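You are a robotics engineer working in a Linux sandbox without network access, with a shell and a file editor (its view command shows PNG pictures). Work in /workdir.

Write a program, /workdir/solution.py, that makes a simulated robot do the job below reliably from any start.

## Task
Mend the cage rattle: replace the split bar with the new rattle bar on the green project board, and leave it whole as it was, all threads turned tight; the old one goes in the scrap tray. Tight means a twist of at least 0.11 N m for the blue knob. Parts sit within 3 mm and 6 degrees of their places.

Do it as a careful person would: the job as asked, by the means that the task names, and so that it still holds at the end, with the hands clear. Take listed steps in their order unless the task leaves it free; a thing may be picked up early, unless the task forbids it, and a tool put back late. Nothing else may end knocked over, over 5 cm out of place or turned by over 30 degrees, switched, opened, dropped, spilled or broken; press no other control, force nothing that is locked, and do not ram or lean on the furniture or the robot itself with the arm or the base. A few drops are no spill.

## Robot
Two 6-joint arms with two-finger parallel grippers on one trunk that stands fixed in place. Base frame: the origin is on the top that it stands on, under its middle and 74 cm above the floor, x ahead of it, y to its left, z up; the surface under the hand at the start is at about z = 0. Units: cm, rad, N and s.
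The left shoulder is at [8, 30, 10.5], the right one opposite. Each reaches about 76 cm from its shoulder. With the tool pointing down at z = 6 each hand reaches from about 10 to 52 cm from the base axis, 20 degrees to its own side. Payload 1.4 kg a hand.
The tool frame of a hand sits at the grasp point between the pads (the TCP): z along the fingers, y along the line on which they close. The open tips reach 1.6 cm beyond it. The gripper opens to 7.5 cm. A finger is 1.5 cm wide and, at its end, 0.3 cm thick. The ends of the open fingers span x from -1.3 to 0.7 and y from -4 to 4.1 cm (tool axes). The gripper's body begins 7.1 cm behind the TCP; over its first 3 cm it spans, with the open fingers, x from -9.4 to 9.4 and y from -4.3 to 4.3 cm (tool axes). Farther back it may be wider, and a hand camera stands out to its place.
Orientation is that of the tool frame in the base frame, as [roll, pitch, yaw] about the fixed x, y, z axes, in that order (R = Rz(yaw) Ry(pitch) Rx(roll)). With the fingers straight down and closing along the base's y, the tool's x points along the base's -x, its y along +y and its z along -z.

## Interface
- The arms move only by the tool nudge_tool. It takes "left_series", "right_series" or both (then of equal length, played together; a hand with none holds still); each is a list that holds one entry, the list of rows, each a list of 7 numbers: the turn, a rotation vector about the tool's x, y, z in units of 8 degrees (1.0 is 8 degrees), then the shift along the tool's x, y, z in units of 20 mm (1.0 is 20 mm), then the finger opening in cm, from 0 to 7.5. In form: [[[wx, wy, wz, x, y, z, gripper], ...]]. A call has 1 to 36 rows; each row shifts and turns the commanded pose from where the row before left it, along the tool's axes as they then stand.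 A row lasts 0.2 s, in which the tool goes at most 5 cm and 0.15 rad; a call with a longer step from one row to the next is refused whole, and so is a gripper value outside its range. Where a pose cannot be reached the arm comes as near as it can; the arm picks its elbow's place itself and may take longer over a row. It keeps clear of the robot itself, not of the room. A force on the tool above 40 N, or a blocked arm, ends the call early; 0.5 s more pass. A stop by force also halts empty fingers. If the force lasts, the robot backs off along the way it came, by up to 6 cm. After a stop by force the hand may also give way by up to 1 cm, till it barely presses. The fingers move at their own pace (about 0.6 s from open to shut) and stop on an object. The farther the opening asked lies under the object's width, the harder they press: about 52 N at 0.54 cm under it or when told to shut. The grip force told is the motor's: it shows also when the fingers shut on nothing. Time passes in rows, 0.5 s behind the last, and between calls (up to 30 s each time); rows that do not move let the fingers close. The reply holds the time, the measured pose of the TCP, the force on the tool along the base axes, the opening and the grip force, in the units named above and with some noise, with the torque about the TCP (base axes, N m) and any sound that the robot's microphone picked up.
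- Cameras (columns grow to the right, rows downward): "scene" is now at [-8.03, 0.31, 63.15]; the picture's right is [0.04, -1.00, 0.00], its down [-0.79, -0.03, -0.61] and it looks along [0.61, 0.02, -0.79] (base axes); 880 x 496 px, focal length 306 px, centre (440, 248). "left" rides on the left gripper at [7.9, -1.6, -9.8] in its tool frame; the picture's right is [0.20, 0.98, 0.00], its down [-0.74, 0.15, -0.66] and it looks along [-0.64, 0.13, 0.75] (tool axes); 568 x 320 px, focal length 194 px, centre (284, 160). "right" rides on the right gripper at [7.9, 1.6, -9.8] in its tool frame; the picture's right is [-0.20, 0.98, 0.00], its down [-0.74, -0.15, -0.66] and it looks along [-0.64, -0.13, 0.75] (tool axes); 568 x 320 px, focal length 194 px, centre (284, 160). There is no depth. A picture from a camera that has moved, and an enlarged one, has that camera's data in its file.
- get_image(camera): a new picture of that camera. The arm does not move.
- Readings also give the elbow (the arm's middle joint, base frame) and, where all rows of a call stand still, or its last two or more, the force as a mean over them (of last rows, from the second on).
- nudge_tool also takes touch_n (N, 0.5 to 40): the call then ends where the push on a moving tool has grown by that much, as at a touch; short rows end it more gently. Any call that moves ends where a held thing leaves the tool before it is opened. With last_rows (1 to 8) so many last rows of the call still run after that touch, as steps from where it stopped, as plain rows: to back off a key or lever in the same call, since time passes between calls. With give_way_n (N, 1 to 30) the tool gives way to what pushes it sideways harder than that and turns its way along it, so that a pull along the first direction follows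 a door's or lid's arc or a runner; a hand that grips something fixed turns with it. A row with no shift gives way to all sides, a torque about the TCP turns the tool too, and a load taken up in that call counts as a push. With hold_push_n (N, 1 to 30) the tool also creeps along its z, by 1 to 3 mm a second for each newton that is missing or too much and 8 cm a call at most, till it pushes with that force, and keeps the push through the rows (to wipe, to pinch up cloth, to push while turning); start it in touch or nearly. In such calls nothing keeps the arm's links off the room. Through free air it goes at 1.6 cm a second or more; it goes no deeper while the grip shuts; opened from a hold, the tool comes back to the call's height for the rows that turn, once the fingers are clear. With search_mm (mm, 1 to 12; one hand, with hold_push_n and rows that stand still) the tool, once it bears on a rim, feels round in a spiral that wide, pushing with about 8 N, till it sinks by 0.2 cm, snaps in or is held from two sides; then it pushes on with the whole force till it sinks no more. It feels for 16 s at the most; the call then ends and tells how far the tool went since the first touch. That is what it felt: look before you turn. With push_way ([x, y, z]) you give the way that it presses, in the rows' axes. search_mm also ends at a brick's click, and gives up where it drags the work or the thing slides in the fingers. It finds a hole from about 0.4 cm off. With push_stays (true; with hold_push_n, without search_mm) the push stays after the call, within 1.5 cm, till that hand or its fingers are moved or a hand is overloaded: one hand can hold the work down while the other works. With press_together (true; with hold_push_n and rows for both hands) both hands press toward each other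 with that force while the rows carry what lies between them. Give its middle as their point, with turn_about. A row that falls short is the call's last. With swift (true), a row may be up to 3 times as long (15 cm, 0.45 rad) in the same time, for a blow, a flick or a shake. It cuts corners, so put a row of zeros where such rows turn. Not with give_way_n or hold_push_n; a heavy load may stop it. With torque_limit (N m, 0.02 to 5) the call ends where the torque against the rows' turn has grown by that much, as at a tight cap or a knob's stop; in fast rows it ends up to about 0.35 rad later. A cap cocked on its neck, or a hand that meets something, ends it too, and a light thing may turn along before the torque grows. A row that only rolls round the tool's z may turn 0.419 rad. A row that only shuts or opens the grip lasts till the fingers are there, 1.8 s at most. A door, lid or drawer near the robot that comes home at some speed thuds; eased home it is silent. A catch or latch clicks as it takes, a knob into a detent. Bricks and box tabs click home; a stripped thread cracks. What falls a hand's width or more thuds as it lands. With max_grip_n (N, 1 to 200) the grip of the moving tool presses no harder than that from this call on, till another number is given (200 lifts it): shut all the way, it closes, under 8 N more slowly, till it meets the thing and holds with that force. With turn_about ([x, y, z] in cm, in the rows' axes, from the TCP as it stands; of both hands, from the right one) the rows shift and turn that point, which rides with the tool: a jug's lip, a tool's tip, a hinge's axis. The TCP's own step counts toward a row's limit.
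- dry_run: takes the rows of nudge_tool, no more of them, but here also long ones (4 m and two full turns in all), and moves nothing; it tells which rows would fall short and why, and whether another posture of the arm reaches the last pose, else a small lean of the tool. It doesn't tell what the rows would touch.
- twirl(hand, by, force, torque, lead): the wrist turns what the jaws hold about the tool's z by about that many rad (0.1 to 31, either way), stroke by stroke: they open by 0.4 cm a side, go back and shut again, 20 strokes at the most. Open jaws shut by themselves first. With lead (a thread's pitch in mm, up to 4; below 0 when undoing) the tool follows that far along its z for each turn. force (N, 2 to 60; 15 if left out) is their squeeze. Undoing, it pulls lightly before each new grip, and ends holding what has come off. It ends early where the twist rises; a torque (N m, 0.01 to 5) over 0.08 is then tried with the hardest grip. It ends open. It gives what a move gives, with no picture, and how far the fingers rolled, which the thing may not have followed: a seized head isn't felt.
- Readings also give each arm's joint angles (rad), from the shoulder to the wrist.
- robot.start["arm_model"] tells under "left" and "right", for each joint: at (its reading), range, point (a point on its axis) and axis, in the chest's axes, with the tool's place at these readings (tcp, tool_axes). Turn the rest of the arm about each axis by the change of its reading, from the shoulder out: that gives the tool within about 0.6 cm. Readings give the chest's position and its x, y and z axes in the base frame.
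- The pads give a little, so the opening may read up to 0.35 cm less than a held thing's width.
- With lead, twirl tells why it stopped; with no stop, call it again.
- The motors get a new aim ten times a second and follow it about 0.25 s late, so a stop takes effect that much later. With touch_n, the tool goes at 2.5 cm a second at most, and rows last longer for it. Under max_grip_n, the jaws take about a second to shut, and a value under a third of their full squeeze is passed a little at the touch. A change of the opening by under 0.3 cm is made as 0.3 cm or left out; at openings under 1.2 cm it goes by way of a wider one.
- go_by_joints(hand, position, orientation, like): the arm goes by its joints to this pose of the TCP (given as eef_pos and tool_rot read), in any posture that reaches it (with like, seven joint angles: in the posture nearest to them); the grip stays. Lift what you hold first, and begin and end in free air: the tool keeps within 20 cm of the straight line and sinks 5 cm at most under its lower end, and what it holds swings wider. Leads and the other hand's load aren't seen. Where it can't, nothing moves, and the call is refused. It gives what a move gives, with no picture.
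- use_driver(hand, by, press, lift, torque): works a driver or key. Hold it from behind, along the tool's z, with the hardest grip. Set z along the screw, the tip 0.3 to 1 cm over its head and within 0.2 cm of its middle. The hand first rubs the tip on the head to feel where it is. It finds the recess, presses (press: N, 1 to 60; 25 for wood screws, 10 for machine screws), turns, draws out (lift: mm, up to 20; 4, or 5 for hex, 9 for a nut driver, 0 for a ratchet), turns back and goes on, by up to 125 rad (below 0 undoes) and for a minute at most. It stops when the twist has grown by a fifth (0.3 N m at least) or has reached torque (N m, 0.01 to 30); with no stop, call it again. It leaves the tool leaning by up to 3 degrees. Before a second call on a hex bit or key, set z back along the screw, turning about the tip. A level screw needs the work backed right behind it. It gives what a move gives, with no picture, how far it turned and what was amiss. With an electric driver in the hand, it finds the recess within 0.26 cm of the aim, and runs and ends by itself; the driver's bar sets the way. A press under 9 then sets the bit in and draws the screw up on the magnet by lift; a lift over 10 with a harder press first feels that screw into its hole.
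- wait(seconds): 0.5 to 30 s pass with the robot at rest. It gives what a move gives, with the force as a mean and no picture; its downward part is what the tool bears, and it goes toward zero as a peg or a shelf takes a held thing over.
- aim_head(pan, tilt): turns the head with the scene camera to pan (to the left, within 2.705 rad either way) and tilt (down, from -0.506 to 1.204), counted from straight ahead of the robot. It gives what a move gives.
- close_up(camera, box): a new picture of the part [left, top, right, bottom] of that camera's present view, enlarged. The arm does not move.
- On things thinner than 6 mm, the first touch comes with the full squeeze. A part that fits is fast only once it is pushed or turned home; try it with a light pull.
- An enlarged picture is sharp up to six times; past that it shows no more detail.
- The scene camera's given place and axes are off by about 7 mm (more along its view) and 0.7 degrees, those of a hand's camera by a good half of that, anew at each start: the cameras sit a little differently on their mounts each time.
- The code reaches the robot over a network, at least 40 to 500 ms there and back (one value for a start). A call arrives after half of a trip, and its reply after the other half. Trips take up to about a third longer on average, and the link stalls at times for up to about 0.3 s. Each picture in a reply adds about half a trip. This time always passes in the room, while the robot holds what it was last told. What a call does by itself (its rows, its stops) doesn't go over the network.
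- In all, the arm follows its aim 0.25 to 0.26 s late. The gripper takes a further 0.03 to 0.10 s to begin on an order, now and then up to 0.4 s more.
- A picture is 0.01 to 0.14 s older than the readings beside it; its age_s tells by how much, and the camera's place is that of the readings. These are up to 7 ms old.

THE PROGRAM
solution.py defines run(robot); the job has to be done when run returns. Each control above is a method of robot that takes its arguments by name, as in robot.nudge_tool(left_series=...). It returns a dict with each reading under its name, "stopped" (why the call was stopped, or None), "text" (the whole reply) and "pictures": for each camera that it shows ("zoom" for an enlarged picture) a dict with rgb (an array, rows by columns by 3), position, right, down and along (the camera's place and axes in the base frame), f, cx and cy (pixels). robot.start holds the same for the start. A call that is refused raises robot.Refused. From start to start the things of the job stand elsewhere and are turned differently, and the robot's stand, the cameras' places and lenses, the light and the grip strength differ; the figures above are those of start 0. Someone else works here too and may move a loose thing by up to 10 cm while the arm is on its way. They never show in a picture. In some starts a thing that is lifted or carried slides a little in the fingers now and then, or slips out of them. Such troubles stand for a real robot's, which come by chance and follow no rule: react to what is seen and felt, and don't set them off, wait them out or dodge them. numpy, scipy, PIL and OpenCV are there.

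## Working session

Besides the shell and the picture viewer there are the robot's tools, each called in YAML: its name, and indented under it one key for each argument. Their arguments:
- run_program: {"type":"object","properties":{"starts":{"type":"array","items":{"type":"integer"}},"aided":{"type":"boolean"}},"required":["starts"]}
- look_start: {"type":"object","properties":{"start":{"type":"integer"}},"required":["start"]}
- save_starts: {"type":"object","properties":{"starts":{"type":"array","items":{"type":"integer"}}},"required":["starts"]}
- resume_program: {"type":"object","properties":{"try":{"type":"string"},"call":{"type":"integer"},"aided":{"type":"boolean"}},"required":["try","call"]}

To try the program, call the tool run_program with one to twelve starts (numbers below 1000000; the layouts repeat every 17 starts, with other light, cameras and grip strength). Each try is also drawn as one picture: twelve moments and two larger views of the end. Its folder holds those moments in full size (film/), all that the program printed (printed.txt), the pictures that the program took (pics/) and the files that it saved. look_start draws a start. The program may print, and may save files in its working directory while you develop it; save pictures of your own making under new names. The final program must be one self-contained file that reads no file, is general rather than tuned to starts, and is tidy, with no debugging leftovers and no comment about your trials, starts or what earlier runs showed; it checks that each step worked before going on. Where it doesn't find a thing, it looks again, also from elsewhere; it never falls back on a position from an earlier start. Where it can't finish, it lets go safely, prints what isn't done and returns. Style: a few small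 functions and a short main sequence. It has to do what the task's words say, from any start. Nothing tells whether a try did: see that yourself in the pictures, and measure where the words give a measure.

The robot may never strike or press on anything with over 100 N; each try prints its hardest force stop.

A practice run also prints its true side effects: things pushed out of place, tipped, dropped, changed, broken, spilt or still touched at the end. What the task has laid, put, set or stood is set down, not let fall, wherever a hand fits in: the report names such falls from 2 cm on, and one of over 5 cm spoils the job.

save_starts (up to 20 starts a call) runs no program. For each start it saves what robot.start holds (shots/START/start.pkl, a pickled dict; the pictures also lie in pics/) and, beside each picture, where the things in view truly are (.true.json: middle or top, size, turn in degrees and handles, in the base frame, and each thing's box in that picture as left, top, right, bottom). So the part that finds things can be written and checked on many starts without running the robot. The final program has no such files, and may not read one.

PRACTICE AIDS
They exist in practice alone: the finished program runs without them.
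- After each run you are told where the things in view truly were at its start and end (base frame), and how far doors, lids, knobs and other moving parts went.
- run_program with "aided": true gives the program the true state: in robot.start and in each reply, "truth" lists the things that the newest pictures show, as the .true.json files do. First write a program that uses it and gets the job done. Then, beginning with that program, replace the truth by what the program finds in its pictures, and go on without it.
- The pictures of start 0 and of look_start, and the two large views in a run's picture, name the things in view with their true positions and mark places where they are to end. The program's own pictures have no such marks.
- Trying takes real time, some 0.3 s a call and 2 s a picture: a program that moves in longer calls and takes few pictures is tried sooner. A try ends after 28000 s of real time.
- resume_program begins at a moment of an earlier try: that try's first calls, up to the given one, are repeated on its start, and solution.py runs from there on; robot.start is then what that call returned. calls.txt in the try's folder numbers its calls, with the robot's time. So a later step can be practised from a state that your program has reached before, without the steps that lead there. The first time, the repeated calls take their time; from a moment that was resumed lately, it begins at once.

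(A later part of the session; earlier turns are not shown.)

```bash
cd /workdir/dev; cat see.py bench.py dbg.py
```

```text
# ---------------------------------------------------------------- finding things by their outlines

def tone(view, colour):
    """A picture that is brighter on this colour than on what lies around it, whatever the light."""
    if colour not in view.tones:
        red, green, blue = np.moveaxis(cv2.GaussianBlur(view.rgb.astype(np.float32), (0, 0), 0.8), -1, 0) + 6
        warm = (red - green) / (red + green) + (red - blue) / (red + blue)
        view.tones.update(wood=np.minimum(warm, 0.6) * 1.2, orange=np.maximum(warm, 0.2) * 2.5,
                          blue=(2 * blue - red - green) / (blue + (red + green) / 2) * 1.2,
                          white=np.log(np.minimum(red, blue)) * 0.8)
    return view.tones[colour]


def sample(image, pixels):
    return map_coordinates(image, np.moveaxis(pixels[..., ::-1] - 0.5, -1, 0), order=1, cval=np.nan)


def lathe(profile, offset=(0, 0, 0)):
    """The corner points of a turned part, from its (radius, height) pairs."""
    return np.array([radius * heading(angle) + z * UP + offset
                     for radius, z in profile for angle in np.arange(40) * np.pi / 20])


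class Thing:
    """A rigid thing made of convex parts, each a colour and corner points. Parts without colour only hide others."""

    def __init__(self, name, parts, place=(0, 0, 0), axes=np.eye(3)):
        self.name, self.parts = name, parts
        self.place, self.axes = np.array(place, float), axes

    def posed(self, place, axes=None):
        return Thing(self.name, self.parts, place, self.axes if axes is None else axes)

    def point(self, local):
        return self.place + np.asarray(local, float) @ self.axes.T

    @property
    def corners(self):
        return self.point(np.vstack([corners for _, corners in self.parts]))

    @property
    def cylinders(self):
        """Upright cylinders round the parts: x, y, radius, bottom and top."""
        parts = [self.point(corners) for _, corners in self.parts]
        return [[*part.mean(0)[:2], np.linalg.norm((part - part.mean(0))[:, :2], axis=1).max(),
                 part[:, 2].min(), part[:, 2].max()] for part in parts]

    @property
    def yaw(self):
        return bearing(self.axes[:, 0])

    @property
    def tilt(self):
        return float(np.arccos(np.clip(self.axes[2, 2], -1, 1)))

    def outline(self, view, others=(), spacing=0.2):
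        """For each coloured part: points on its outline that nothing hides, with their normals in the picture."""
        hulls = []
        for thing in (self, *others):
            for colour, corners in thing.parts:
                points = thing.point(corners)
                pixels = view.pixels(points)
                loop = cv2.convexHull(pixels.astype(np.float32), returnPoints=False)[:, 0]
                edges = np.roll(pixels[loop], -1, 0) - pixels[loop]
                hulls.append((colour, points[np.r_[loop, loop[0]]], pixels[loop], unit(edges[:, ::-1] * [1, -1]),
                              points[:, 2].min(), points[:, 2].max()))
        for own in hulls[:len(self.parts)]:
            colour, loop, _, normals, bottom, _ = own
            if colour is None:
                continue
            length = np.r_[0, np.cumsum(np.linalg.norm(np.diff(loop, axis=0), axis=1))]
            marks = np.arange(0.01, length[-1], spacing)
            points = np.array([np.interp(marks, length, loop[:, k]) for k in range(3)]).T
            pixels, free = view.pixels(points), np.ones(len(points), bool)
            for other in hulls:
                behind = other[5] < bottom + 1.2 and other[4] < bottom and other[0] != colour
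                if other is not own and not behind:
                    outside = ((pixels[:, None] - other[2]) * other[3]).sum(-1).max(1)
                    free &= outside > 0.15 * view.scale(self.place)
            yield colour, points[free], normals[np.searchsorted(length, marks) - 1][free]


def edges_near(view, thing, others, reach):
    """Where the picture shows the thing's outline within reach (cm): points, normals, pixels and strengths."""
    found, scale = [np.zeros((0, 8))], view.scale(thing.place)
    stride = max(0.5, 0.02 * scale)
    steps = np.arange(-round(reach * scale / stride) - 3, round(reach * scale / stride) + 4) * stride
    for colour, points, normals in thing.outline(view, others):
        pixels = view.pixels(points)
        line = pixels[:, None] + steps[:, None] * normals[:, None]
        profile = sample(tone(view, colour), line)
        inside = np.isfinite(profile).all(1)
        fall = gaussian_filter1d(-profile[inside], 2.0, axis=1, order=1, mode="nearest") * 8
        best = np.argmax(fall * np.exp(-0.5 * (steps / steps[-1]) ** 2), axis=1)
        colours = np.dstack([sample(view.rgb[..., k].astype(np.float32), line[inside]) for k in range(3)])
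        slope = np.gradient(colours, axis=1) * (np.abs(np.arange(len(steps)) - best[:, None]) <= 4)[..., None]
        weights = np.maximum(np.einsum("nsk,nk->ns", slope, slope.sum(1)), 0.1) ** 2
        seen = pixels[inside] + (weights @ steps / weights.sum(1))[:, None] * normals[inside]
        strength = np.clip(fall[np.arange(len(best)), best] * 2.5 - 0.25, 0, 1)
        found.append(np.c_[points[inside], normals[inside], seen, strength])
    return np.split(np.vstack(found), [3, 5, 7], axis=1)


def fit(thing, views, freedom, others=(), reach=0.6):
    """The thing moved so that its outline fits the views, and the share of the outline that is seen there.

    freedom tells how far it may be expected to be off: along x, y, z (cm) and about these axes (rad).
    """
    start, change, freedom = thing, np.zeros(6), np.array(freedom, float)

    def moved(x):
        return start.posed(start.place + x[:3] * freedom[:3], turn(x[3:] * freedom[3:]) @ start.axes)

    def misses(x):
        now = moved(x)
        return np.concatenate([((view.pixels(now.point(local)) - seen) * normals).sum(1) / view.scale(start.place)
                               for view, local, normals, seen in matches])

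    for width in np.geomspace(reach, 0.15, 5):
        edges = [edges_near(view, thing, others, width) for view in views]
        matches = [(view, (points - thing.place) @ thing.axes, normals, seen)
                   for view, (points, normals, seen, _) in zip(views, edges)]
        strength = np.concatenate([edge[3][:, 0] for edge in edges])
        for _ in range(3):
            miss = misses(change)
            weight = strength / (1 + (miss / (0.3 * width)) ** 2) / 0.15 ** 2
            slope = np.array([misses(change + 0.001 * step) - miss for step in np.eye(6)]) * 1000
            change = change - np.linalg.solve(slope * weight @ slope.T + np.eye(6), slope * weight @ miss + change)
        thing = moved(change)
    share = np.sum((np.abs(misses(change)) < 0.1) * strength) / max(len(strength), 20)
    return thing, float(share)


def search(thing, view, places, yaws=(0.0,)):
    """The thing at the one of these places and turns where the view shows its outline best."""
    best, gap = (-np.inf, thing), 0.22 * view.scale(places.mean(0))
    for yaw in yaws:
        model = thing.posed(places.mean(0), turn(yaw * UP) @ thing.axes)
        scores = []
        for colour, points, normals in model.outline(view, spacing=0.6):
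            pixels = view.pixels(points - model.place + places[:, None])
            inner, outer = (sample(tone(view, colour), pixels + side * gap * normals) for side in (-1, 1))
            scores.append(np.clip(np.nan_to_num(inner - outer), -0.6, 0.6))
        score = np.hstack(scores).mean(1)
        if score.max() > best[0]:
            best = score.max(), model.posed(places[np.argmax(score)])
    return best[1]


def patch(centre, half, step=0.25):
    """Places on a level grid round centre."""
    xs, ys = (np.arange(-h, h + 0.01, step) for h in np.broadcast_to(half, 2))
    return centre + np.array([[x, y, 0.0] for x in xs for y in ys])


FOOT_TOP, TOP_SEAT, KNOB_SEAT, POST_END, BAR_LENGTH, TRAY_FLOOR = 1.4, 6.5, 9.2, 9.9, 7.2, 1.2
SOCKETS = np.array([2.7 * heading(k * 2 * np.pi / 5) + 0.4 * UP for k in range(5)])
DISC = lathe([(3.62, 0), (3.7, 0.08), (3.7, 1.32), (3.62, 1.4)])
BAR = Thing("bar", [("orange", lathe([(0.42, 0), (0.5, 0.08), (0.5, 7.12), (0.42, BAR_LENGTH)]))])
SEATED_BAR, SPARE_BAR = (Thing("bar", [("orange", lathe([(0.5, sunk), (0.5, 7.12), (0.42, BAR_LENGTH)]))])
                         for sunk in (1.0, 1.6))
FOOT = Thing("rattle", [("wood", DISC), (None, lathe([(1.1, FOOT_TOP), (1.1, 4.4)])),
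                        (None, lathe([(0.3, 4.4), (0.3, POST_END)]))])
TOP = Thing("top", [("wood", DISC), (None, lathe([(1.6, 1.4), (1.6, 2.7)]))])
KNOB = Thing("knob", [("blue", lathe([(1.28, 0), (1.43, 0.6), (1.4, 1.5), (1.15, 1.95), (0.55, 2.17)]))])
TRAY = Thing("tray", [("white", np.vstack([lathe([(0.45, 0), (0.7, 2.2)], [x, y, 0])
                                            for x in (-5.3, 5.3) for y in (-4.8, 4.8)]))])


# ---------------------------------------------------------------- the bench: what stands where, and ways round it

ON_BOARD = (1, 1, 0, 0, 0, 0.15)


def hand_points(opening):
    """Points on the gripper's skin, in tool axes."""
    rim = np.array([(0.65, -7), (0.65, 1.6), (-0.5, 1.6), (-2, 0), (-4, -2), (-6.5, -3.9), (-9.4, -5.2)])
    rim = np.vstack([np.linspace(a, b, int(np.linalg.norm(b - a) / 0.5) + 2) for a, b in zip(rim, rim[1:])])
    thick = np.interp(rim[:, 1], [-4.3, -1, 1.6], [2.0, 0.7, 0.3])
    plates = [np.c_[rim[:, 0], side * (opening / 2 + share * thick), rim[:, 1]] for side in (-1, 1) for share in (0, 1)]
    body = [(x, y, z) for x in np.linspace(-9.4, 10, 11) for y in np.linspace(-4.3, 4.3, 5) for z in (-7.1, -11)]
    return np.vstack([*plates, body])


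def clearance(points, cylinders):
    x, y, radius, bottom, top = np.array(cylinders).T[..., None]
    beside = np.hypot(points[:, 0] - x, points[:, 1] - y) - radius
    return float(np.maximum(beside, np.maximum(points[:, 2] - top, bottom - points[:, 2])).min())


def pinching(point, depth, yaw, lean):
    """The pose that has this point between the pads, depth cm beyond the TCP."""
    axes = pointing_down(yaw, lean)
    return point - depth * axes[:, 2], axes


class Bench:
    """The robot and all it knows of the things before it."""

    def __init__(self, robot):
        self.robot, self.left, self.right = robot, Arm(robot, "left"), Arm(robot, "right")
        self.board = self.head = None
        self.foot, self.loose = FOOT, {}
        self.mounted = {k: SEATED_BAR.posed(socket) for k, socket in enumerate(SOCKETS)}
        self.mounted.update(top=TOP.posed(TOP_SEAT * UP), knob=KNOB.posed(KNOB_SEAT * UP))

    def rattle(self, *without):
        """The foot and what is mounted on it, as one thing."""
        parts = [(colour, thing.point(corners)) for key, thing in self.mounted.items() if key not in without
                 for colour, corners in thing.parts]
        return Thing("rattle", self.foot.parts + parts, self.foot.place, self.foot.axes)

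    def thing(self, key):
        if key == "rattle":
            return self.rattle()
        if key in self.loose:
            return self.loose[key]
        return self.mounted[key].posed(self.foot.point(self.mounted[key].place), self.foot.axes @ self.mounted[key].axes)

    def note(self, key, thing):
        """Takes down where a thing was seen."""
        if key == "rattle":
            self.foot = self.foot.posed(thing.place, thing.axes)
        elif key in self.mounted:
            self.mounted[key] = thing.posed((thing.place - self.foot.place) @ self.foot.axes, self.foot.axes.T @ thing.axes)
        else:
            self.loose[key] = thing

    def forget(self, key):
        """Gives a thing and strikes it off the list of what stands on the bench."""
        thing = self.thing(key)
        del (self.loose if key in self.loose else self.mounted)[key]
        return thing

    def others(self, key=None):
        return [thing for name, thing in self.loose.items() if name != key] + [self.rattle(key)] * (key != "rattle")

    def obstacles(self, arm, key=None):
        other = self.right if arm is self.left else self.left
        hand = other.tcp + hand_points(other.width)[::3] @ other.axes.T
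        return ([cylinder for thing in self.others(key) for cylinder in thing.cylinders]
                + [[x, y, 1.0, z - 1, z + 1] for x, y, z in hand])

    def choose(self, arm, options, opening, key=None):
        """Of options, each a cost and poses, the poses that keep best clear of things and of the joints' ends."""
        skin, cylinders, best = hand_points(opening), self.obstacles(arm, key), (-np.inf, None)
        rooms = [min(clearance(tcp + skin @ axes.T, cylinders) for tcp, axes in poses) for _, poses in options]
        merits = [min(room, 1.0, 0.2 * room + 0.6) - cost for room, (cost, _) in zip(rooms, options)]
        for index in np.argsort(merits)[::-1]:
            if merits[index] > best[0] and rooms[index] > 0.1:
                slack = min(arm.slack(*pose) for pose in options[index][1])
                merit = merits[index] - 6 * max(0.0, 0.14 - slack)
                if slack > 0.02 and merit > best[0]:
                    best = merit, options[index][1]
                    note = (round(rooms[index], 2), round(slack, 2), round(options[index][0], 2))
        if best[1] is None:
            raise Trouble(f"the {arm.hand} hand has no clear way to the {key or 'rattle'}")
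        LOG('choose', arm.hand, key, note, [(p, round(np.degrees(bearing(a[:, 1])) - 90), round(np.arccos(-a[2, 2]), 2)) for p, a in best[1]])
        return best[1]

    def travel(self, arm, tcp, axes, margin=1.1):
        """Up, across and down to a pose, no higher than it takes to keep the hand and its load clear."""
        skin = hand_points(max(arm.opening, arm.width))
        skin = skin if arm.grip is None else np.vstack([skin, arm.grip.corners[::3]])
        cylinders, spin = self.obstacles(arm) + [[0, 0, 200, -9, 0]], turn_of(axes @ arm.axes.T)
        sweep = np.vstack([at(arm.tcp + share * (tcp - arm.tcp), 0) + skin @ (turn(share * spin) @ arm.axes).T
                           for share in np.linspace(0, 1, 25)])
        heights = np.arange(min(tcp[2], arm.tcp[2]), 24, 0.7)
        height = next((z for z in heights if clearance(sweep + z * UP, cylinders) > margin), 24)
        ends = (arm.tcp, arm.axes), (tcp, axes)
        LOG('travel', arm.hand, arm.tcp, tcp, round(height, 1))
        arm.go([arm.eased(at(point, max(height, point[2])), facing) for point, facing in ends] + [(tcp, axes)])

    def rest(self, arm):
        """Takes the hand aside, out of the scene camera's view of the board."""
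        side = np.sign(arm.base[1])
        self.travel(arm, arm.base + [27, side * 2, 15], pointing_down(0.3 * side, 0.1))

    def scene(self, point, half_width):
        """An enlarged picture of the scene camera that spans half_width cm to each side of the point."""
        box = self.head.box(point, half_width * self.head.scale(point))
        return View(self.robot.close_up(camera="scene", box=box)["pictures"]["zoom"]).posed(self.head.eye, self.head.axes)

    def find_board(self):
        for pan, tilt in ((0, 0.95), (0.4, 0.95), (-0.4, 0.95), (0, 0.7), (0, 1.2)):
            self.robot.aim_head(pan=pan, tilt=tilt)
            self.head = View(self.robot.get_image(camera="scene")["pictures"]["scene"])
            board = Board.seen_in(self.head)
            true = board and board.register(self.scene(board.centre, 36), board.centre, wide=True)
            if true:
                error = at(self.head.ground(self.head.posed(true.eye, true.axes).pixels(board.centre), BOARD_Z) - board.centre, 0)
                self.board = Board(board.centre + error, bearing(board.axes[:, 0]))
                self.head = self.head.posed(true.eye + error, true.axes)
                return
        raise Trouble("the green board is not to be seen")

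    def find(self, key, model=None):
        """Looks for a standing thing with the scene camera: where it was, then all over, then with the hands aside."""
        thing = self.thing(key) if model is None else model.posed(self.board.centre)
        yaws = {"rattle": np.arange(0, 6.28, 0.105), "tray": np.arange(0, 3.14, 0.15)}.get(key, [0.0])
        others = self.others(key) if self.foot is not FOOT else []
        for attempt in range(model is not None, 3):
            if attempt == 2:
                for arm in (self.left, self.right):
                    self.rest(arm)
            if attempt:
                places = patch(self.board.centre, BOARD_HALF + 9, 0.6 if key == "tray" else 0.3)
                for other in others:
                    places = places[np.linalg.norm((places - other.place)[:, :2], axis=1) > other.cylinders[0][2] - 2]
                thing = search(thing, self.scene(self.board.centre, 38), places, yaws if key == "tray" else [0.0])
            view = self.scene(thing.corners.mean(0), 17)
            if attempt and key == "rattle":
                thing = search(thing, view, patch(thing.place, 0.25), yaws)
            thing, share = fit(thing, [view], ON_BOARD, others)
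            LOG('find', key, attempt, thing.place, round(np.degrees(bearing(thing.axes[:, 0])), 1), round(share, 2))
            if share > 0.55:
                self.note(key, thing)
                return thing
        raise Trouble(f"the {key} is not to be seen")

    def look(self, *arms):
        """What these hands' cameras see, tied to the board's grid; enlarged where the rattle is far from a watching hand."""
        views = []
        for arm in arms:
            view, middle = arm.locate(self.board), self.foot.place + 5 * UP
            if view is not None and arm is not arms[0] and view.scale(middle) < 11:
                view = arm.close_up(view, middle, 13 * view.scale(middle))
            views += [view] * (view is not None)
        return views

    def refresh(self, key, views, freedom=ON_BOARD, least=0.35):
        """Fits a thing to the views near where it was; False if they do not show it there."""
        loads = [arm.load for arm in (self.left, self.right) if arm.grip is not None]
        before = self.thing(key)
        thing, share = fit(before, views, freedom, self.others(key) + loads) if views else (None, 0.0)
        if views: LOG('  refresh', key, thing.place, 'd', thing.place - before.place, 'yaw %.1f tilt %.1f share %.2f' % (np.degrees(bearing(thing.axes[:, 0])), np.degrees(thing.tilt), share))
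        if share > least:
            self.note(key, thing)
        return share > least

    def approach(self, arm, key, plan):
        """Goes to the first pose that plan picks and sees that the thing is still there; gives the poses anew."""
        whole = "rattle" if key in self.mounted else key
        for _ in range(4):
            place, poses = self.thing(whole).place, plan()
            self.travel(arm, *poses[0])
            if self.refresh(whole, self.look(arm)) and flat(self.thing(whole).place - place) < 1:
                return [(tcp + self.thing(whole).place - place, axes) for tcp, axes in poses]
            self.rest(arm)
            self.find(whole)
        raise Trouble(f"the {arm.hand} hand does not see the {whole}")

np.set_printoptions(precision=2, suppress=True, linewidth=250)
def LOG(*a):
    with open('log.txt','a') as f: print(*a,file=f)
def TRACE(s,options):
    r=s.reply
    extra=[l[:400] for l in r['text'].split('\n') if not l.startswith(('left_','right_','chest','head','t:')) and 'joints allow' not in l]
    A=s.axes
    LOG(s.hand[0],'t',r.get('t'),'p',s.tcp,'yaw %.0f'%np.degrees(bearing(A[:,1])-np.pi/2),'z',A[:2,2],'F',s.reading('contact_force'),'M',s.reading('moment'),'w',s.width,s.reading('finger_force'),{k:v for k,v in options.items() if k!='push_way'} or '',r['stopped'] or '',extra or '')
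def TRUTH(robot,tag=''):
    r=robot.get_image(camera='scene')
    out={}
    for t in r.get('truth',[]):
        if t['name'] in('pink t-shirt','rattle scrap','green project board'): continue
        out.setdefault(t['name'],[]).append(t)
    LOG('TRUTH',tag,'; '.join(f"{t['name'].replace('rattle ','')} {t['centre']} y{t['yaw']:.0f} t{t['tilt']}" for v in out.values() for t in v))
    return out
import pickle, base64, io
RESUME=None
class Counting:
    def __init__(s,robot,n=0):
        s._r=robot;s.n=n;s.start=robot.start;s.Refused=robot.Refused
    def __getattr__(s,k):
        f=getattr(s._r,k)
        def g(**kw):
            s.n+=1
            return f(**kw)
        return g
def SAVE(robot,name,state):
    class P(pickle.Pickler):
        def persistent_id(s,o):
            if o is robot: return 'robot'
            if isinstance(o,type) and globals().get(o.__name__) is o: return 'cls:'+o.__name__
            if isinstance(o,np.ndarray) and o.ndim==3 and o.dtype==np.uint8: return ('img',o.shape)
            if o is FOOT: return 'cls:FOOT'
            if isinstance(o,dict) and 'pictures' in o and o['pictures']: return ('dict',{k:v for k,v in o.items() if k!='pictures'})
    with open(f'ck_{name}.pkl','wb') as f: P(f).dump((robot.n,state))
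    LOG('CHECKPOINT',name,robot.n)
def LOAD(robot):
    class U(pickle.Unpickler):
        def persistent_load(s,k): return robot if k=='robot' else (np.zeros(k[1],np.uint8) if k[0]=='img' else k[1]) if isinstance(k,tuple) else globals()[k[4:]]
    robot.n,state=U(io.BytesIO(base64.b64decode(RESUME))).load()
    return state
def T(robot,tag='',names=None):
    r=robot.get_image(camera='scene')
    ts=[t for t in r.get('truth',[]) if names is None and t['name'] not in('pink t-shirt','rattle scrap','green project board') or names and t['name'] in names]
    b=[t for t in r.get('truth',[]) if t['name']=='green project board']
    off=BENCH[0].board.centre-at(b[0]['centre'],0.8) if b and BENCH else 0
    LOG('TRUTH',tag,'; '.join(f"{t['name'].replace('rattle ','')} {np.array(t['centre'])+off} y{t['yaw']:.0f} t{t['tilt']}" for t in ts))
    return {t['name']:t for t in ts}
BENCH=[]
```

```bash
cd /workdir/dev; cat job.py; echo -------; cat t21.py
```

```text
# ---------------------------------------------------------------- handling

# For each kind of thing: where on it the pads close, how far beyond the TCP, the opening, its width and the squeeze.
GRASPS = {"knob": (1.05, 0.95, 4.4, 2.65, 40), "top": (2.2, 1.1, 4.6, 3.0, 30), "bar": (6.3, 0.6, 2.4, 0.95, 25)}
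IN_HAND = (0.3, 0.3, 0.3, 0.06, 0.06, 0.06)


def grasp_options(arm, thing, hover, leans=(0.15, 0.3, 0.45, 0.6)):
    height, depth = GRASPS[thing.name][:2]
    options = []
    for swing in np.arange(-1.65, 1.66, 0.15):
        for lean in leans:
            tcp, axes = pinching(thing.point(height * UP), depth, arm.facing(thing.place) + swing, lean)
            options.append((0.1 * abs(swing) + 0.3 * abs(lean - leans[1]), [(tcp + hover * UP, axes), (tcp, axes)]))
    return options


def shut_on(arm, thing):
    width, squeeze = GRASPS[thing.name][3:]
    arm.fingers(0, max_grip_n=squeeze)
    if abs(arm.width - width) > 0.4:
        arm.fingers(GRASPS[thing.name][2])
        raise Trouble(f"the {arm.hand} hand did not get hold of the {thing.name}")


def take(bench, arm, key, plan):
    """Shuts the hand on a standing thing, in the pose that plan picks."""
    height, depth, arm.opening = GRASPS[bench.thing(key).name][:3]
    axes = bench.approach(arm, key, plan)[-1][1]
    for above in (1.3, 0.0):
        pinch = bench.thing(key).point(height * UP)
        arm.go([(pinch - depth * axes[:, 2] + above * UP, axes)], step=1.0)
        bench.refresh(key, bench.look(arm), (0.3, 0.3, 0, 0, 0, 0))
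        pads = arm.tcp + depth * arm.axes[:, 2]
        arm.nudge(pads, bench.thing(key).point(height * UP) + above * UP, 0.1 + 0.1 * above)
    shut_on(arm, bench.thing(key))
    arm.hold(bench.forget(key))


def check_load(bench, arm, views, freedom=IN_HAND):
    """Measures how the thing sits in the hand."""
    if arm.width < 0.5:
        raise Trouble(f"the {arm.grip.name} has slipped out of the {arm.hand} hand")
    before = arm.load
    thing, share = fit(before, views, freedom, bench.others())
    LOG('  load', thing.name, thing.place, 'd', thing.place - before.place, 'axis', np.degrees(thing.axes[:2, 2]), 'share %.2f' % share)
    if share > 0.3:
        arm.hold(thing)
    return share > 0.3


def upright(arm, place, yaw=None):
    """The pose that has the load standing upright at this place, turned as it is or to this yaw."""
    axes = turn(np.cross(arm.load.axes[:, 2], UP)) @ arm.axes if yaw is None else turn(yaw * UP) @ arm.grip.axes.T
    return place - axes @ arm.grip.place, axes


def let_go(arm, rise):
    thing, arm.grip = arm.load, None
    arm.fingers(GRASPS[thing.name][2])
    arm.go([(arm.tcp + rise * UP, arm.axes)], step=1.0)
    return thing


def park(bench, arm, distance):
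    """Sets the load down on a free spot of the board, about that far from the rattle."""
    load, cylinders, options = arm.load, bench.obstacles(arm), []
    radius, yaw = load.cylinders[0][2], bearing(arm.axes[:, 1]) - np.pi / 2
    for spot in patch(bench.board.centre, BOARD_HALF[1], 2.0):
        if bench.board.holds(spot, radius + 0.7) and flat(spot - arm.base) > 23 and clearance(np.array([spot + UP]), cylinders) > radius + 3:
            for swing in np.arange(-1.5, 1.51, 0.5):
                axes = turn((arm.facing(spot) + swing - yaw) * UP) @ upright(arm, spot)[1]
                cost = 0.05 * abs(flat(spot - bench.foot.place) - distance) + 0.04 * flat(spot - arm.base) + 0.05 * abs(swing)
                options.append((cost, [(spot + z * UP - axes @ arm.grip.place, axes) for z in (0, 4)]))
    tcp, axes = bench.choose(arm, options, GRASPS[load.name][2] + 1.5)[0]
    bench.travel(arm, tcp + 1.0 * UP, axes)
    check_load(bench, arm, bench.look(arm))
    arm.go([upright(arm, at(arm.load.place, BOARD_Z + 0.5))], step=1.0)
    arm.slide(at(arm.load.place, BOARD_Z - 0.15), stride=0.2, force=6)
    thing = let_go(arm, 3.0)
    bench.note(thing.name, thing.posed(at(thing.place, BOARD_Z), turn(bearing(thing.axes[:, 0]) * UP)))
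    if not bench.refresh(thing.name, bench.look(arm)):
        bench.find(thing.name)


# ---------------------------------------------------------------- the steps

def survey(bench):
    for arm in (bench.left, bench.right):
        for yaw in (0.6, 0.2, 1.0):
            side = np.sign(arm.base[1])
            arm.go([(arm.base + [27, side, 15], pointing_down(yaw * side))])
            if arm.find_fingers():
                break
        else:
            raise Trouble(f"the {arm.hand} camera does not see its fingers")
    bench.find_board()
    bench.find("rattle", bench.rattle())
    bench.find("tray", TRAY)
    bench.find("new bar", SPARE_BAR)


HOLD = [2.5, 0.85, 28]


def hold_foot(bench):
    """The right hand's shut fingers bear on the foot, between two bars."""
    arm = bench.right

    def plan():
        options = []
        for socket in SOCKETS:
            inward = bearing(bench.foot.axes @ socket)
            for slant, aside, roll in itertools.product((0, -0.3, 0.3), (0, -0.2, 0.2), (1, -1)):
                tip = bench.foot.place + turn(inward * UP) @ [-HOLD[0], aside, FOOT_TOP + 0.8]
                axes = pointing_down(inward + slant, HOLD[1]) @ turn(roll * np.pi / 2 * UP)
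                cost = 0.3 * abs(wrap(inward + slant - 1.25)) + 0.3 * abs(slant)
                options.append((cost + 0.05 * (axes[2, 1] < 0), [(tip - back * axes[:, 2], axes) for back in (7, 4, 1.6)]))
        return bench.choose(arm, options, 0.0)

    arm.opening = 0.0
    _, near, there = bench.approach(arm, "rattle", plan)
    arm.go([near])
    bench.look(arm)
    arm.go([there], step=1.0)
    arm.nudge(arm.tcp, there[0], 0.12)
    arm.go([(there[0] - 0.9 * UP, there[1])], step=0.3)
    if not arm.press(-HOLD[2] * UP, 1.6):
        raise Trouble("the right hand finds no hold on the foot")


def knob_arc(bench):
    """The widest stroke round the knob that the left hand can make, as poses counterclockwise from the knob's place."""
    place, (height, depth, opening) = bench.foot.point(KNOB_SEAT * UP), GRASPS["knob"][:3]
    options = [(-half + 0.7 * lean + 0.1 * abs(middle),
                [pinching(place + height * UP, depth, bench.left.facing(place) + middle + yaw, lean)
                 for yaw in np.linspace(-half, half, 5)])
               for half in (1.05, 0.9, 0.7, 0.5) for lean in (0.3, 0.4, 0.5, 0.6) for middle in (0, -0.3, 0.3)]
    return [(tcp - place, axes) for tcp, axes in bench.choose(bench.left, options, opening, "knob")]


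def round_knob(bench, arc):
    return [(bench.thing("knob").place + offset, axes) for offset, axes in arc]


def watch_knob(bench):
    """How high the knob stands over its seat."""
    for _ in range(2):
        views = bench.look(bench.left, bench.right)
        if bench.refresh("rattle", views) and bench.refresh("knob", views, (0, 0, 0.3, 0, 0, 0), 0.5):
            return bench.mounted["knob"].place[2] - KNOB_SEAT
    raise Trouble("the knob is not on the rattle")


def grip_knob(bench, arc):
    bench.left.nudge(bench.left.tcp, round_knob(bench, arc)[0][0], 0.2, tries=2)
    shut_on(bench.left, KNOB)
    bench.left.hold(bench.thing("knob"))


def twist(arm, angle, **options):
    """Turns the load about its upright axis; tells why the turn stopped early, if it did."""
    centre, turns = arm.load.place, [turn(share * angle * UP) for share in (0.25, 0.5, 0.75, 1)]
    return arm.follow([(centre + rotation @ (arm.tcp - centre), rotation @ arm.axes)
                       for rotation in turns[-1 if abs(angle) < 0.5 else 0:]], **{"rest": 1, **options})


def stroke_back(bench, arc):
    arm = bench.left
    arm.grip = None
    arm.fingers(GRASPS["knob"][2])
    arm.go([pose for pose in round_knob(bench, arc)[::-1]
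            if np.trace(pose[1].T @ arc[0][1]) > np.trace(arm.axes.T @ arc[0][1]) + 0.02 or pose[1] is arc[0][1]])


def knob_is_free(bench):
    """Pulls lightly on the gripped knob and looks whether a gap opens between it and the top."""
    arm, start = bench.left, bench.left.load.place
    arm.slide(start + 0.5 * UP, stride=0.25, force=5)
    views = bench.look(arm, bench.right)
    knob, _ = fit(arm.load, views, (0.4, 0.4, 0.4, 0.06, 0.06, 0), [bench.rattle("knob")])
    top, _ = fit(bench.thing("top"), views, (0.4, 0.4, 0.3, 0.06, 0.06, 0), [bench.rattle("knob", "top"), knob])
    gap = (knob.place - top.place) @ top.axes[:, 2] - (KNOB_SEAT - TOP_SEAT)
    LOG('GAP', round(gap, 2), knob.place, top.place, np.degrees(top.axes[:2, 2]), arm.load.place)
    if gap > 0.8:
        bench.mounted.pop("knob", None)
        arm.hold(knob)
        return True
    arm.slide(at(arm.load.place, start[2]), force=8)
    return False


def sweep_of(arc):
    return wrap(bearing(arc[-1][1][:, 1]) - bearing(arc[0][1][:, 1]))


def reach_knob(bench, sense):
    """Brings the open left hand round the knob; gives the arc of a stroke, counterclockwise if sense is 1."""
    def plan():
        arc[:] = knob_arc(bench)[::sense]
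        tcp, axes = round_knob(bench, arc)[0]
        return [(tcp + 3.5 * UP, axes), (tcp, axes)]

    arc, bench.left.opening = [], GRASPS["knob"][2]
    bench.left.go(bench.approach(bench.left, "knob", plan)[1:], step=1.0)
    bench.look(bench.left)
    return arc


def unscrew(bench):
    """Turns the knob off the post; the left hand is left holding it."""
    arc = reach_knob(bench, 1)
    for _ in range(int(70 / sweep_of(arc))):
        rise = watch_knob(bench)
        LOG('RISE', _, round(rise, 3))
        grip_knob(bench, arc)
        if twist(bench.left, sweep_of(arc)):
            break
        if rise > 0.48 and knob_is_free(bench):
            bench.left.slide(bench.left.load.place + 0.5 * UP, stride=0.5)
            return
        stroke_back(bench, arc)
    raise Trouble("the knob does not come loose")


def lift_off(bench, arm, key, height, leans=(0.15, 0.3, 0.45, 0.6)):
    """Takes a thing and draws it straight up by height."""
    thing = bench.thing(key)
    take(bench, arm, key, lambda: bench.choose(arm, grasp_options(arm, bench.thing(key), 3.5, leans), GRASPS[thing.name][2], key))
    if not arm.slide(arm.load.place + height * UP, stride=0.5):
        raise Trouble(f"the {thing.name} does not come off")


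def release_foot(bench):
    arm = bench.right
    arm.go([(arm.tcp + 1.6 * UP, arm.axes), (arm.tcp + 1.6 * UP - 7 * arm.axes[:, 2], arm.axes)], step=1.0)


def watch(bench, arm, point, yaws):
    """Puts the hand where its camera looks at the point along one of these headings."""
    arm.opening = 7.5
    options = [(abs(slant) + 0.1 * abs(wrap(yaw - arm.facing(point))) + 0.02 * back,
                [(at(point, 13) - back * heading(yaw + slant), pointing_down(yaw + slant, 0.7))])
               for yaw in yaws for slant in np.arange(-0.9, 0.91, 0.15) for back in (15, 19)]
    bench.travel(arm, *bench.choose(arm, options, arm.opening)[0])


def spot_split_bar(bench):
    """The socket of the one bar that is not plain orange all along."""
    tones = [[] for _ in SOCKETS]
    for swing in (0.0, 0.6, -0.6):
        watch(bench, bench.right, bench.foot.place, [bench.right.facing(bench.foot.place) + 0.9 + swing])
        views = bench.look(bench.right)
        views = [bench.right.close_up(view, bench.foot.place + 4 * UP, 13 * view.scale(bench.foot.place)) for view in views]
        views.append(bench.scene(bench.foot.place + 4 * UP, 17))
        if not bench.refresh("rattle", views):
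            bench.find("rattle")
            continue
        for view in views:
            inset = 0.25 * view.scale(bench.foot.place)
            seen = [sample(tone(view, "orange"), view.pixels(points) - inset * normals)
                    for key in range(len(SOCKETS)) for _, points, normals in bench.thing(key).outline(view, bench.others(key))]
            for values, new in zip(tones, seen):
                values += list(new / np.nanmedian(np.concatenate(seen)))
        dull = np.array([np.sum(np.array(values) < 0.75) / max(len(values), 40) for values in tones])
        LOG('DULL', dull, [len(t) for t in tones])
        if dull.max() > 2 * np.sort(dull)[-2] + 0.1:
            return int(np.argmax(dull))
    raise Trouble("the split bar cannot be told from the others")


def outward(bench, key):
    return unit(at(bench.foot.axes @ SOCKETS[key], 0))


def lay_in_tray(bench, arm):
    """Rests the bar's lower end in the tray and lets it swing down between the loosened fingers."""
    height, depth, opening = GRASPS["bar"][:3]

    def plan():
        tray, options = bench.thing("tray").place, []
        for swing, lean in itertools.product(np.arange(-1.2, 1.3, 0.3), (0.1, 0.25, 0.4, 0.55)):
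            yaw = arm.facing(tray) + swing
            axes, end = pointing_down(yaw, lean), at(tray - 4 * heading(yaw), TRAY_FLOOR + 0.25)
            slope = np.arccos((axes @ arm.grip.axes)[2, 2])
            arc = [(end + (height - 0.1) * (np.sin(angle) * heading(yaw) + np.cos(angle) * UP) - depth * axes[:, 2], axes)
                   for angle in np.linspace(slope, 1.39, 6)[1:]]
            first = end - axes @ arm.grip.place
            options.append((lean + 0.1 * abs(swing), [(first + 3 * UP, axes), (first, axes)] + arc))
        return bench.choose(arm, options, opening, "tray")

    _, first, *arc = bench.approach(arm, "tray", plan)
    arm.go([(first[0] + 0.6 * UP, first[1])], step=1.0)
    arm.slide(arm.load.place + first[0] - arm.tcp, force=5)
    T(bench.robot, 'touch', ('split bar', 'scrap tray'))
    arm.fingers(0, max_grip_n=5)
    arm.go(arc, step=0.6)
    T(bench.robot, 'laid', ('split bar', 'scrap tray'))
    let_go(arm, 7.0)


def scrap(bench, key):
    arm = bench.right
    lift_off(bench, arm, key, 1.7, leans=(0.6, 0.75, 0.45, 0.3, 0.15))
    T(bench.robot, 'pulled')
    bench.travel(arm, arm.tcp + 3.5 * outward(bench, key), arm.axes, margin=0.5)
    lay_in_tray(bench, arm)


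def placing_options(bench, arm, seat, yaws, hover):
    """Poses that have the load upright on a seat of the rattle, at these turns against the foot."""
    options = []
    for yaw in yaws:
        axes = bench.foot.axes @ turn(yaw * UP) @ arm.grip.axes.T
        tcp = bench.foot.point(seat) - axes @ arm.grip.place
        swing = wrap(bearing(axes[:, 1]) - np.pi / 2 - arm.facing(tcp))
        options += [(0.1 * abs(swing), [(tcp + hover * UP, axes), (tcp, axes)])] * int(abs(swing) < 1.9)
    return options


def sight_load(bench, arm):
    """Measures the rattle and the load with both hands' cameras."""
    views = bench.look(arm, bench.right if arm is bench.left else bench.left)
    if not bench.refresh("rattle", views):
        raise Trouble("the rattle is not where it was")
    if not check_load(bench, arm, views):
        raise Trouble(f"the {arm.grip.name} is not to be seen in the hand")


def aim_load(bench, arm, seat, height, yaw=None):
    """Brings the load down to stand upright that high over a seat of the rattle, at this turn against the foot."""
    sight_load(bench, arm)
    for _ in range(3):
        arm.go([upright(arm, bench.foot.point(seat) + (height + 1.0) * UP, None if yaw is None else bench.foot.yaw + yaw)], step=1.0)
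        arm.slide(bench.foot.point(seat) + (height + 0.4) * UP, stride=0.25)
        sight_load(bench, arm)
        if arm.load.tilt < 0.03 and (yaw is None or abs(wrap(arm.load.yaw - bench.foot.yaw - yaw)) < 0.03):
            break
    arm.slide(bench.foot.point(seat) + height * UP, stride=0.2)
    arm.nudge(arm.load.place, at(bench.foot.point(seat), arm.load.place[2]), 0.08, tries=5)


def goes_down(bench, arm, seat, height=0.0):
    """Lowers the load till it bears on something; True if it has then come down to that height over its seat."""
    arm.slide(bench.foot.point(seat) + (height - 0.15) * UP, stride=0.25, force=6)
    sight_load(bench, arm)
    LOG('HOME', arm.load.place - bench.foot.point(seat)); T(bench.robot, 'home')
    return np.linalg.norm(arm.load.place - bench.foot.point(seat) - height * UP) < 0.4


def seat_bar(bench, arm, key):
    """Stands the bar that the hand holds in a socket of the foot."""
    arm.grip, seat = BAR.posed(arm.grip.place, arm.grip.axes), SOCKETS[key]
    options = placing_options(bench, arm, seat, np.arange(0, 6.28, 0.1), 2.3)
    tcp, axes = bench.choose(arm, options, GRASPS["bar"][2])[0]
    bench.travel(arm, tcp + 3.5 * outward(bench, key), axes)
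    for _ in range(4):
        aim_load(bench, arm, seat, 1.2)
        T(bench.robot, 'hover')
        if goes_down(bench, arm, seat):
            bench.mounted[key] = SEATED_BAR.posed(seat)
            let_go(arm, 3.5)
            return
        arm.slide(at(arm.load.place, bench.foot.point(seat)[2] + 1.6))
    raise Trouble("the bar does not go into its socket")


def fit_new_bar(bench, key):
    across = bearing(outward(bench, key)) + np.pi / 2
    watch(bench, bench.right, bench.foot.point(SOCKETS[key]), [across, across + np.pi])
    lift_off(bench, bench.left, "new bar", 2.3, leans=(0.15, 0.3, 0.4))
    T(bench.robot, 'lifted')
    seat_bar(bench, bench.left, key)


def seat_top(bench):
    """Lowers the top over the post and onto the bars, turned a little otherwise at each try."""
    arm, seat, clear = bench.left, TOP_SEAT * UP, POST_END - TOP_SEAT
    lift_off(bench, arm, "top", 1.0)
    tcp, axes = bench.choose(arm, placing_options(bench, arm, seat, np.arange(5) * 2 * np.pi / 5, clear + 0.8), GRASPS["top"][2])[0]
    yaw = bearing((axes @ arm.grip.axes)[:, 0]) - bench.foot.yaw
    bench.travel(arm, tcp, axes)
    T(bench.robot, 'top hover')
    for _ in range(4):
        aim_load(bench, arm, seat, clear + 0.2, yaw)
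        T(bench.robot, 'over post', ('rattle top', 'rattle foot'))
        if arm.slide(bench.foot.point(seat) + 2.3 * UP, force=6):
            break
        arm.slide(at(arm.load.place, bench.foot.point(seat)[2] + clear + 0.6))
    else:
        raise Trouble("the top does not go over the post")
    for change in np.radians([0, 7, -7, 14, -14, 21, -21, 28, -28, 35]):
        aim_load(bench, arm, seat, 1.3, yaw + change)
        T(bench.robot, 'over bars')
        if goes_down(bench, arm, seat):
            bench.mounted["top"] = TOP.posed(seat)
            let_go(arm, 3.5)
            return
        arm.slide(at(arm.load.place, bench.foot.point(seat)[2] + 1.6))
    raise Trouble("the top does not go down on the bars")


def start_knob(bench):
    """Sets the knob on the post and turns it till its thread has caught."""
    arm, seat = bench.left, KNOB_SEAT * UP
    lean = np.arccos(-knob_arc(bench)[0][1][2, 2])
    lift_off(bench, arm, "knob", 1.0, leans=(lean, lean))
    arc = knob_arc(bench)[::-1]
    for _ in range(4):
        bench.travel(arm, bench.foot.point(seat) + arc[0][0] + 2.0 * UP, arc[0][1])
        aim_load(bench, arm, seat, 0.95)
        if goes_down(bench, arm, seat, 0.5):
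            twist(arm, sweep_of(arc))
            T(bench.robot, 'first stroke', KN)
            if not knob_is_free(bench):
                bench.mounted["knob"] = KNOB.posed(seat + 0.55 * UP)
                stroke_back(bench, arc)
                bench.arc = arc
                return
        arm.slide(at(arm.load.place, bench.foot.point(seat)[2] + 1.5))
    raise Trouble("the knob does not catch its thread")


KN = ('blue knob', 'rattle top', 'rattle foot')


def screw_down(bench):
    arc = bench.arc
    for _ in range(int(60 / -sweep_of(arc))):
        rise = watch_knob(bench)
        LOG('RISE', _, round(rise, 3)); T(bench.robot, '', KN)
        if rise < 0.07:
            return
        grip_knob(bench, arc)
        twist(bench.left, sweep_of(arc), torque_limit=0.2)
        stroke_back(bench, arc)


def run(robot):
    robot = Counting(robot)
    if RESUME:
        bench = LOAD(robot); BENCH.append(bench)
    else:
        bench = Bench(robot); BENCH.append(bench)
    done = getattr(bench, 'done', 4 * bool(RESUME))
    for number, step in enumerate(STEPS):
        if number >= done:
            step(bench); T(robot, step.__name__)
            bench.done = number + 1
            SAVE(robot, step.__name__, bench)


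def take_knob_off(bench):
    hold_foot(bench)
    unscrew(bench)
    park(bench, bench.left, 22)


def take_top_off(bench):
    lift_off(bench, bench.left, "top", 4.0)
    park(bench, bench.left, 11)


def scrap_split_bar(bench):
    bench.rest(bench.left)
    release_foot(bench)
    scrap(bench, spot_split_bar(bench))


def new_bar(bench):
    fit_new_bar(bench, next(key for key in range(5) if key not in bench.mounted))


def put_top_back(bench):
    bench.rest(bench.left)
    hold_foot(bench)
    seat_top(bench)


STEPS = [survey, take_knob_off, take_top_off, scrap_split_bar, new_bar, put_top_back, start_knob, screw_down]
-------

def snug(arm,limit,n=7):
    centre,tcp,axes=arm.load.place,arm.tcp,arm.axes
    for k in range(1,n+1):
        R=turn(-0.1*k*UP)
        arm.go([(centre+R@(tcp-centre),R@axes)],rest=3)
        T(BENCH[0].robot,'turn',KN)
        if arm.reading('moment')[2]>limit: return True
def expt(bench):
    arm=bench.left
    bench.rest(arm); release_foot(bench); hold_foot(bench); T(bench.robot,'held')
    bench.scene(bench.foot.place+4*UP,14)
    arc=reach_knob(bench,-1)
    for n in range(9):
        LOG('RISE',watch_knob(bench))
        grip_knob(bench,arc)
        if n==0: twist(arm,-1.7); done=False
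        else: done=snug(arm,0.36)
        stroke_back(bench,arc)
        T(bench.robot,'back')
        if done or abs(bench.foot.yaw-np.radians(150))>0.2: break
STEPS.append(expt)
```

```bash
cd /workdir; cat dev/show.sh dev/tail.sh dev/tight.py dev/off.py dev/off2.py; ls runs | tail -8; grep -n "torque_limit" runs/038_start2/log.txt | cut -c1-220 | head -30
```

```text
#!/bin/bash
# show.sh run-folder [pattern] [width]
grep -E "${2:-^(find|choose|GAP|TRUTH|CHECK|DULL|HOME|  load|TROUBLE|TIGHT)}" /workdir/runs/$1/log.txt | sed -E 's/  */ /g; s/np.float64//g; s/array//g; s/(red|yellow) ring [^;]*; //g' | cut -c1-${3:-330}
#!/bin/bash
# tail.sh run from-pattern [width]
sed -n "/$2/,\$p" /workdir/runs/$1/log.txt | grep -v -E "^      lag|register|^      (slide|nudge)" | sed -E 's/  */ /g; s/np.float64//g; s/array//g; s/(red|yellow) ring [^;]*; //g; s/(scrap tray|split bar) [^;]*(; )?//g' | cut -c1-${3:-260}
import re,sys
L=open(f'/workdir/runs/{sys.argv[1]}/log.txt').read().split('\n')
last=''
for l in L:
    l=re.sub(r' +',' ',l)
    if l.startswith('l t'): last=re.sub(r' z \[[^]]*\]| w 2.*| w 4.*','',l)
    if l.startswith('RISE'): print(l)
    if l.startswith(('TRUTH turn','TRUTH back')):
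        g=lambda n:re.search(n+r' \[([^]]*)\] y(-?\d+) t(\d+)',l)
        k,t,f=g('knob'),g('top'),g('foot')
        if k and t and f: print(l[6:10],last[4:],'| knob',(int(k[2])-int(f[2]))%360,'top',int(t[2])-int(f[2]),'foot',f[1][:11],f[2],'t',f[3])
import pickle,sys
sys.path.insert(0,'/workdir/dev')
exec(open('/workdir/dev/core.py').read())
exec(open('/workdir/dev/see.py').read())
def LOG(*a): pass
np.set_printoptions(precision=2,suppress=True,linewidth=200)
class Fake:
    def __init__(s,n=0): s.start=pickle.load(open(f'/workdir/shots/{n}/start.pkl','rb'))
def sideways(yaw,sg,pitch=0.):
    z=heading(yaw)*np.cos(pitch)-UP*np.sin(pitch);y=sg*(UP*np.cos(pitch)+heading(yaw)*np.sin(pitch))
    return np.c_[np.cross(y,z),y,z]
def mk(d):
    v=View.__new__(View);v.__dict__.update(d);v.tones={};return v
def cast(view,cyls):
    h,w=view.rgb.shape[:2]
    d=view.rays(np.dstack(np.meshgrid(np.arange(w)+.5,np.arange(h)+.5)));o=view.eye
    best=np.full((h,w),1e9);lab=np.zeros((h,w),int)
    for (x,y,r,z0,z1,l) in cyls:
        oc=o[:2]-[x,y];a=(d[...,:2]**2).sum(-1);b=d[...,:2]@oc;disc=b*b-a*(oc@oc-r*r)
        s=np.sqrt(np.maximum(disc,0));t0=(-b-s)/a;t1=(-b+s)/a
        ta=(z0-o[2])/d[...,2];tb=(z1-o[2])/d[...,2]
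        lo=np.maximum(t0,np.minimum(ta,tb));hi=np.minimum(t1,np.maximum(ta,tb))
        hit=(disc>0)&(lo<hi)&(lo>0)&(lo<best);best[hit]=lo[hit];lab[hit]=l
    return lab

def draw(v,things,centre,size=420,span=16.):
    s=size/(span*v.scale(centre));m=v.pixels(centre)
    M=np.array([[s,0,size/2-s*(m[0]-0.5)],[0,s,size/2-s*(m[1]-0.5)]])
    im=cv2.warpAffine(v.rgb,M,(size,size),flags=cv2.INTER_CUBIC)
    for t in things:
        for col,pts,nr in t.outline(v,[o for o in things if o is not t]):
            for p in (v.pixels(pts)-m)*s+size/2: cv2.circle(im,(int(round(p[0])),int(round(p[1]))),1,(255,0,255),-1)
    return im
def sheet(ims,cols,out='/tmp/a.png'):
    while len(ims)%cols: ims.append(np.zeros_like(ims[0]))
    cv2.imwrite(out,np.vstack([np.hstack(ims[i:i+cols]) for i in range(0,len(ims),cols)])[...,::-1])
import pickle,sys,json,base64,io
sys.path.insert(0,'/workdir/dev')
exec(open('/workdir/dev/off.py').read())
for f in ('bench','dbg','job'): exec(open(f'/workdir/dev/{f}.py').read())
VERB=[False]
def LOG(*a):
    if VERB[0]: print(*a)
class FakeR:
    def __init__(s,n=0): s.start=pickle.load(open(f'/workdir/shots/{n}/start.pkl','rb'))
def ck(path,n=0):
    global RESUME
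    RESUME=base64.b64encode(open('/workdir/runs/'+path,'rb').read())
    return LOAD(FakeR(n))
def pic(path):
    d=json.load(open('/workdir/runs/'+path+'.json'))
    d['rgb']=cv2.imread('/workdir/runs/'+path+'.png')[...,::-1].copy()
    return d
035_start2
036_start2
036_start4
036_start7
037_start2
037_start7
038_start2
039_start2
149:l t 630.7 p [37.27  3.13 12.61] yaw -101 z [-0.05 -0.27] F [-3.3  3.8 -0.3] M [0.08 0.15 0.06] w 2.52 35.9 {'torque_limit': 0.2}  
165:l t 645.9 p [37.19  2.96 12.45] yaw -101 z [-0.06 -0.29] F [-4.5  3.2  0.5] M [0.11 0.17 0.05] w 2.66 36.5 {'torque_limit': 0.2}  
178:l t 659.9 p [37.21  2.97 12.63] yaw -101 z [-0.06 -0.28] F [-4.4  4.5  0.6] M [0.02 0.11 0.07] w 2.67 36.7 {'torque_limit': 0.2}  
194:l t 675.1 p [37.27  3.23 12.4 ] yaw -101 z [-0.04 -0.28] F [-0.4  2.5  0.4] M [0.13 0.24 0.05] w 2.52 36.4 {'torque_limit': 0.2}  
207:l t 689.2 p [37.31  3.16 12.54] yaw -101 z [-0.05 -0.28] F [-3.9  3.6  0.5] M [0.03 0.13 0.04] w 2.67 36.9 {'torque_limit': 0.2}  
220:l t 703.2 p [37.31  3.08 12.53] yaw -101 z [-0.05 -0.28] F [-0.8  1.2  2.4] M [0.04 0.15 0.04] w 2.67 35.9 {'torque_limit': 0.2}  
236:l t 720.1 p [37.26  3.2  12.19] yaw -101 z [-0.04 -0.27] F [-3.3  3.1  0.5] M [0.21 0.19 0.1 ] w 2.52 36.1 {'torque_limit': 0.2}  
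252:l t 735.7 p [37.3   3.12 12.08] yaw -101 z [-0.05 -0.28] F [-3.3  2.8  0.4] M [0.1  0.18 0.06] w 2.69 37.3 {'torque_limit': 0.2}  
265:l t 749.5 p [37.37  2.95 12.37] yaw -101 z [-0.05 -0.29] F [-4.1  4.3 -0.4] M [ 0.03 -0.02  0.07] w 2.64 35.9 {'torque_limit': 0.2}  
278:l t 764.3 p [37.32  3.22 12.19] yaw -101 z [-0.05 -0.28] F [-1.9  2.   0.7] M [0.1  0.22 0.05] w 2.52 35.5 {'torque_limit': 0.2}  
291:l t 778.5 p [37.41  3.16 12.16] yaw -101 z [-0.06 -0.28] F [-4.   5.1 -0.3] M [0.1  0.12 0.02] w 2.67 36.4 {'torque_limit': 0.2}  
304:l t 792.5 p [37.44  3.17 12.29] yaw -101 z [-0.05 -0.28] F [1.8 0.5 2.8] M [0.02 0.08 0.08] w 2.67 36.8 {'torque_limit': 0.2}  
320:l t 808.0 p [37.36  3.27 12.09] yaw -100 z [-0.04 -0.28] F [-2.7  2.6  0.5] M [0.07 0.27 0.05] w 2.52 36.1 {'torque_limit': 0.2}  
333:l t 822.3 p [37.42  3.28 11.99] yaw -101 z [-0.05 -0.27] F [-3.5  3.   0.5] M [0.   0.09 0.09] w 2.68 36.5 {'torque_limit': 0.2}  
346:l t 836.6 p [37.41  3.15 12.07] yaw -101 z [-0.05 -0.28] F [0.5 0.8 3. ] M [0.07 0.07 0.06] w 2.66 36.3 {'torque_limit': 0.2}  
```

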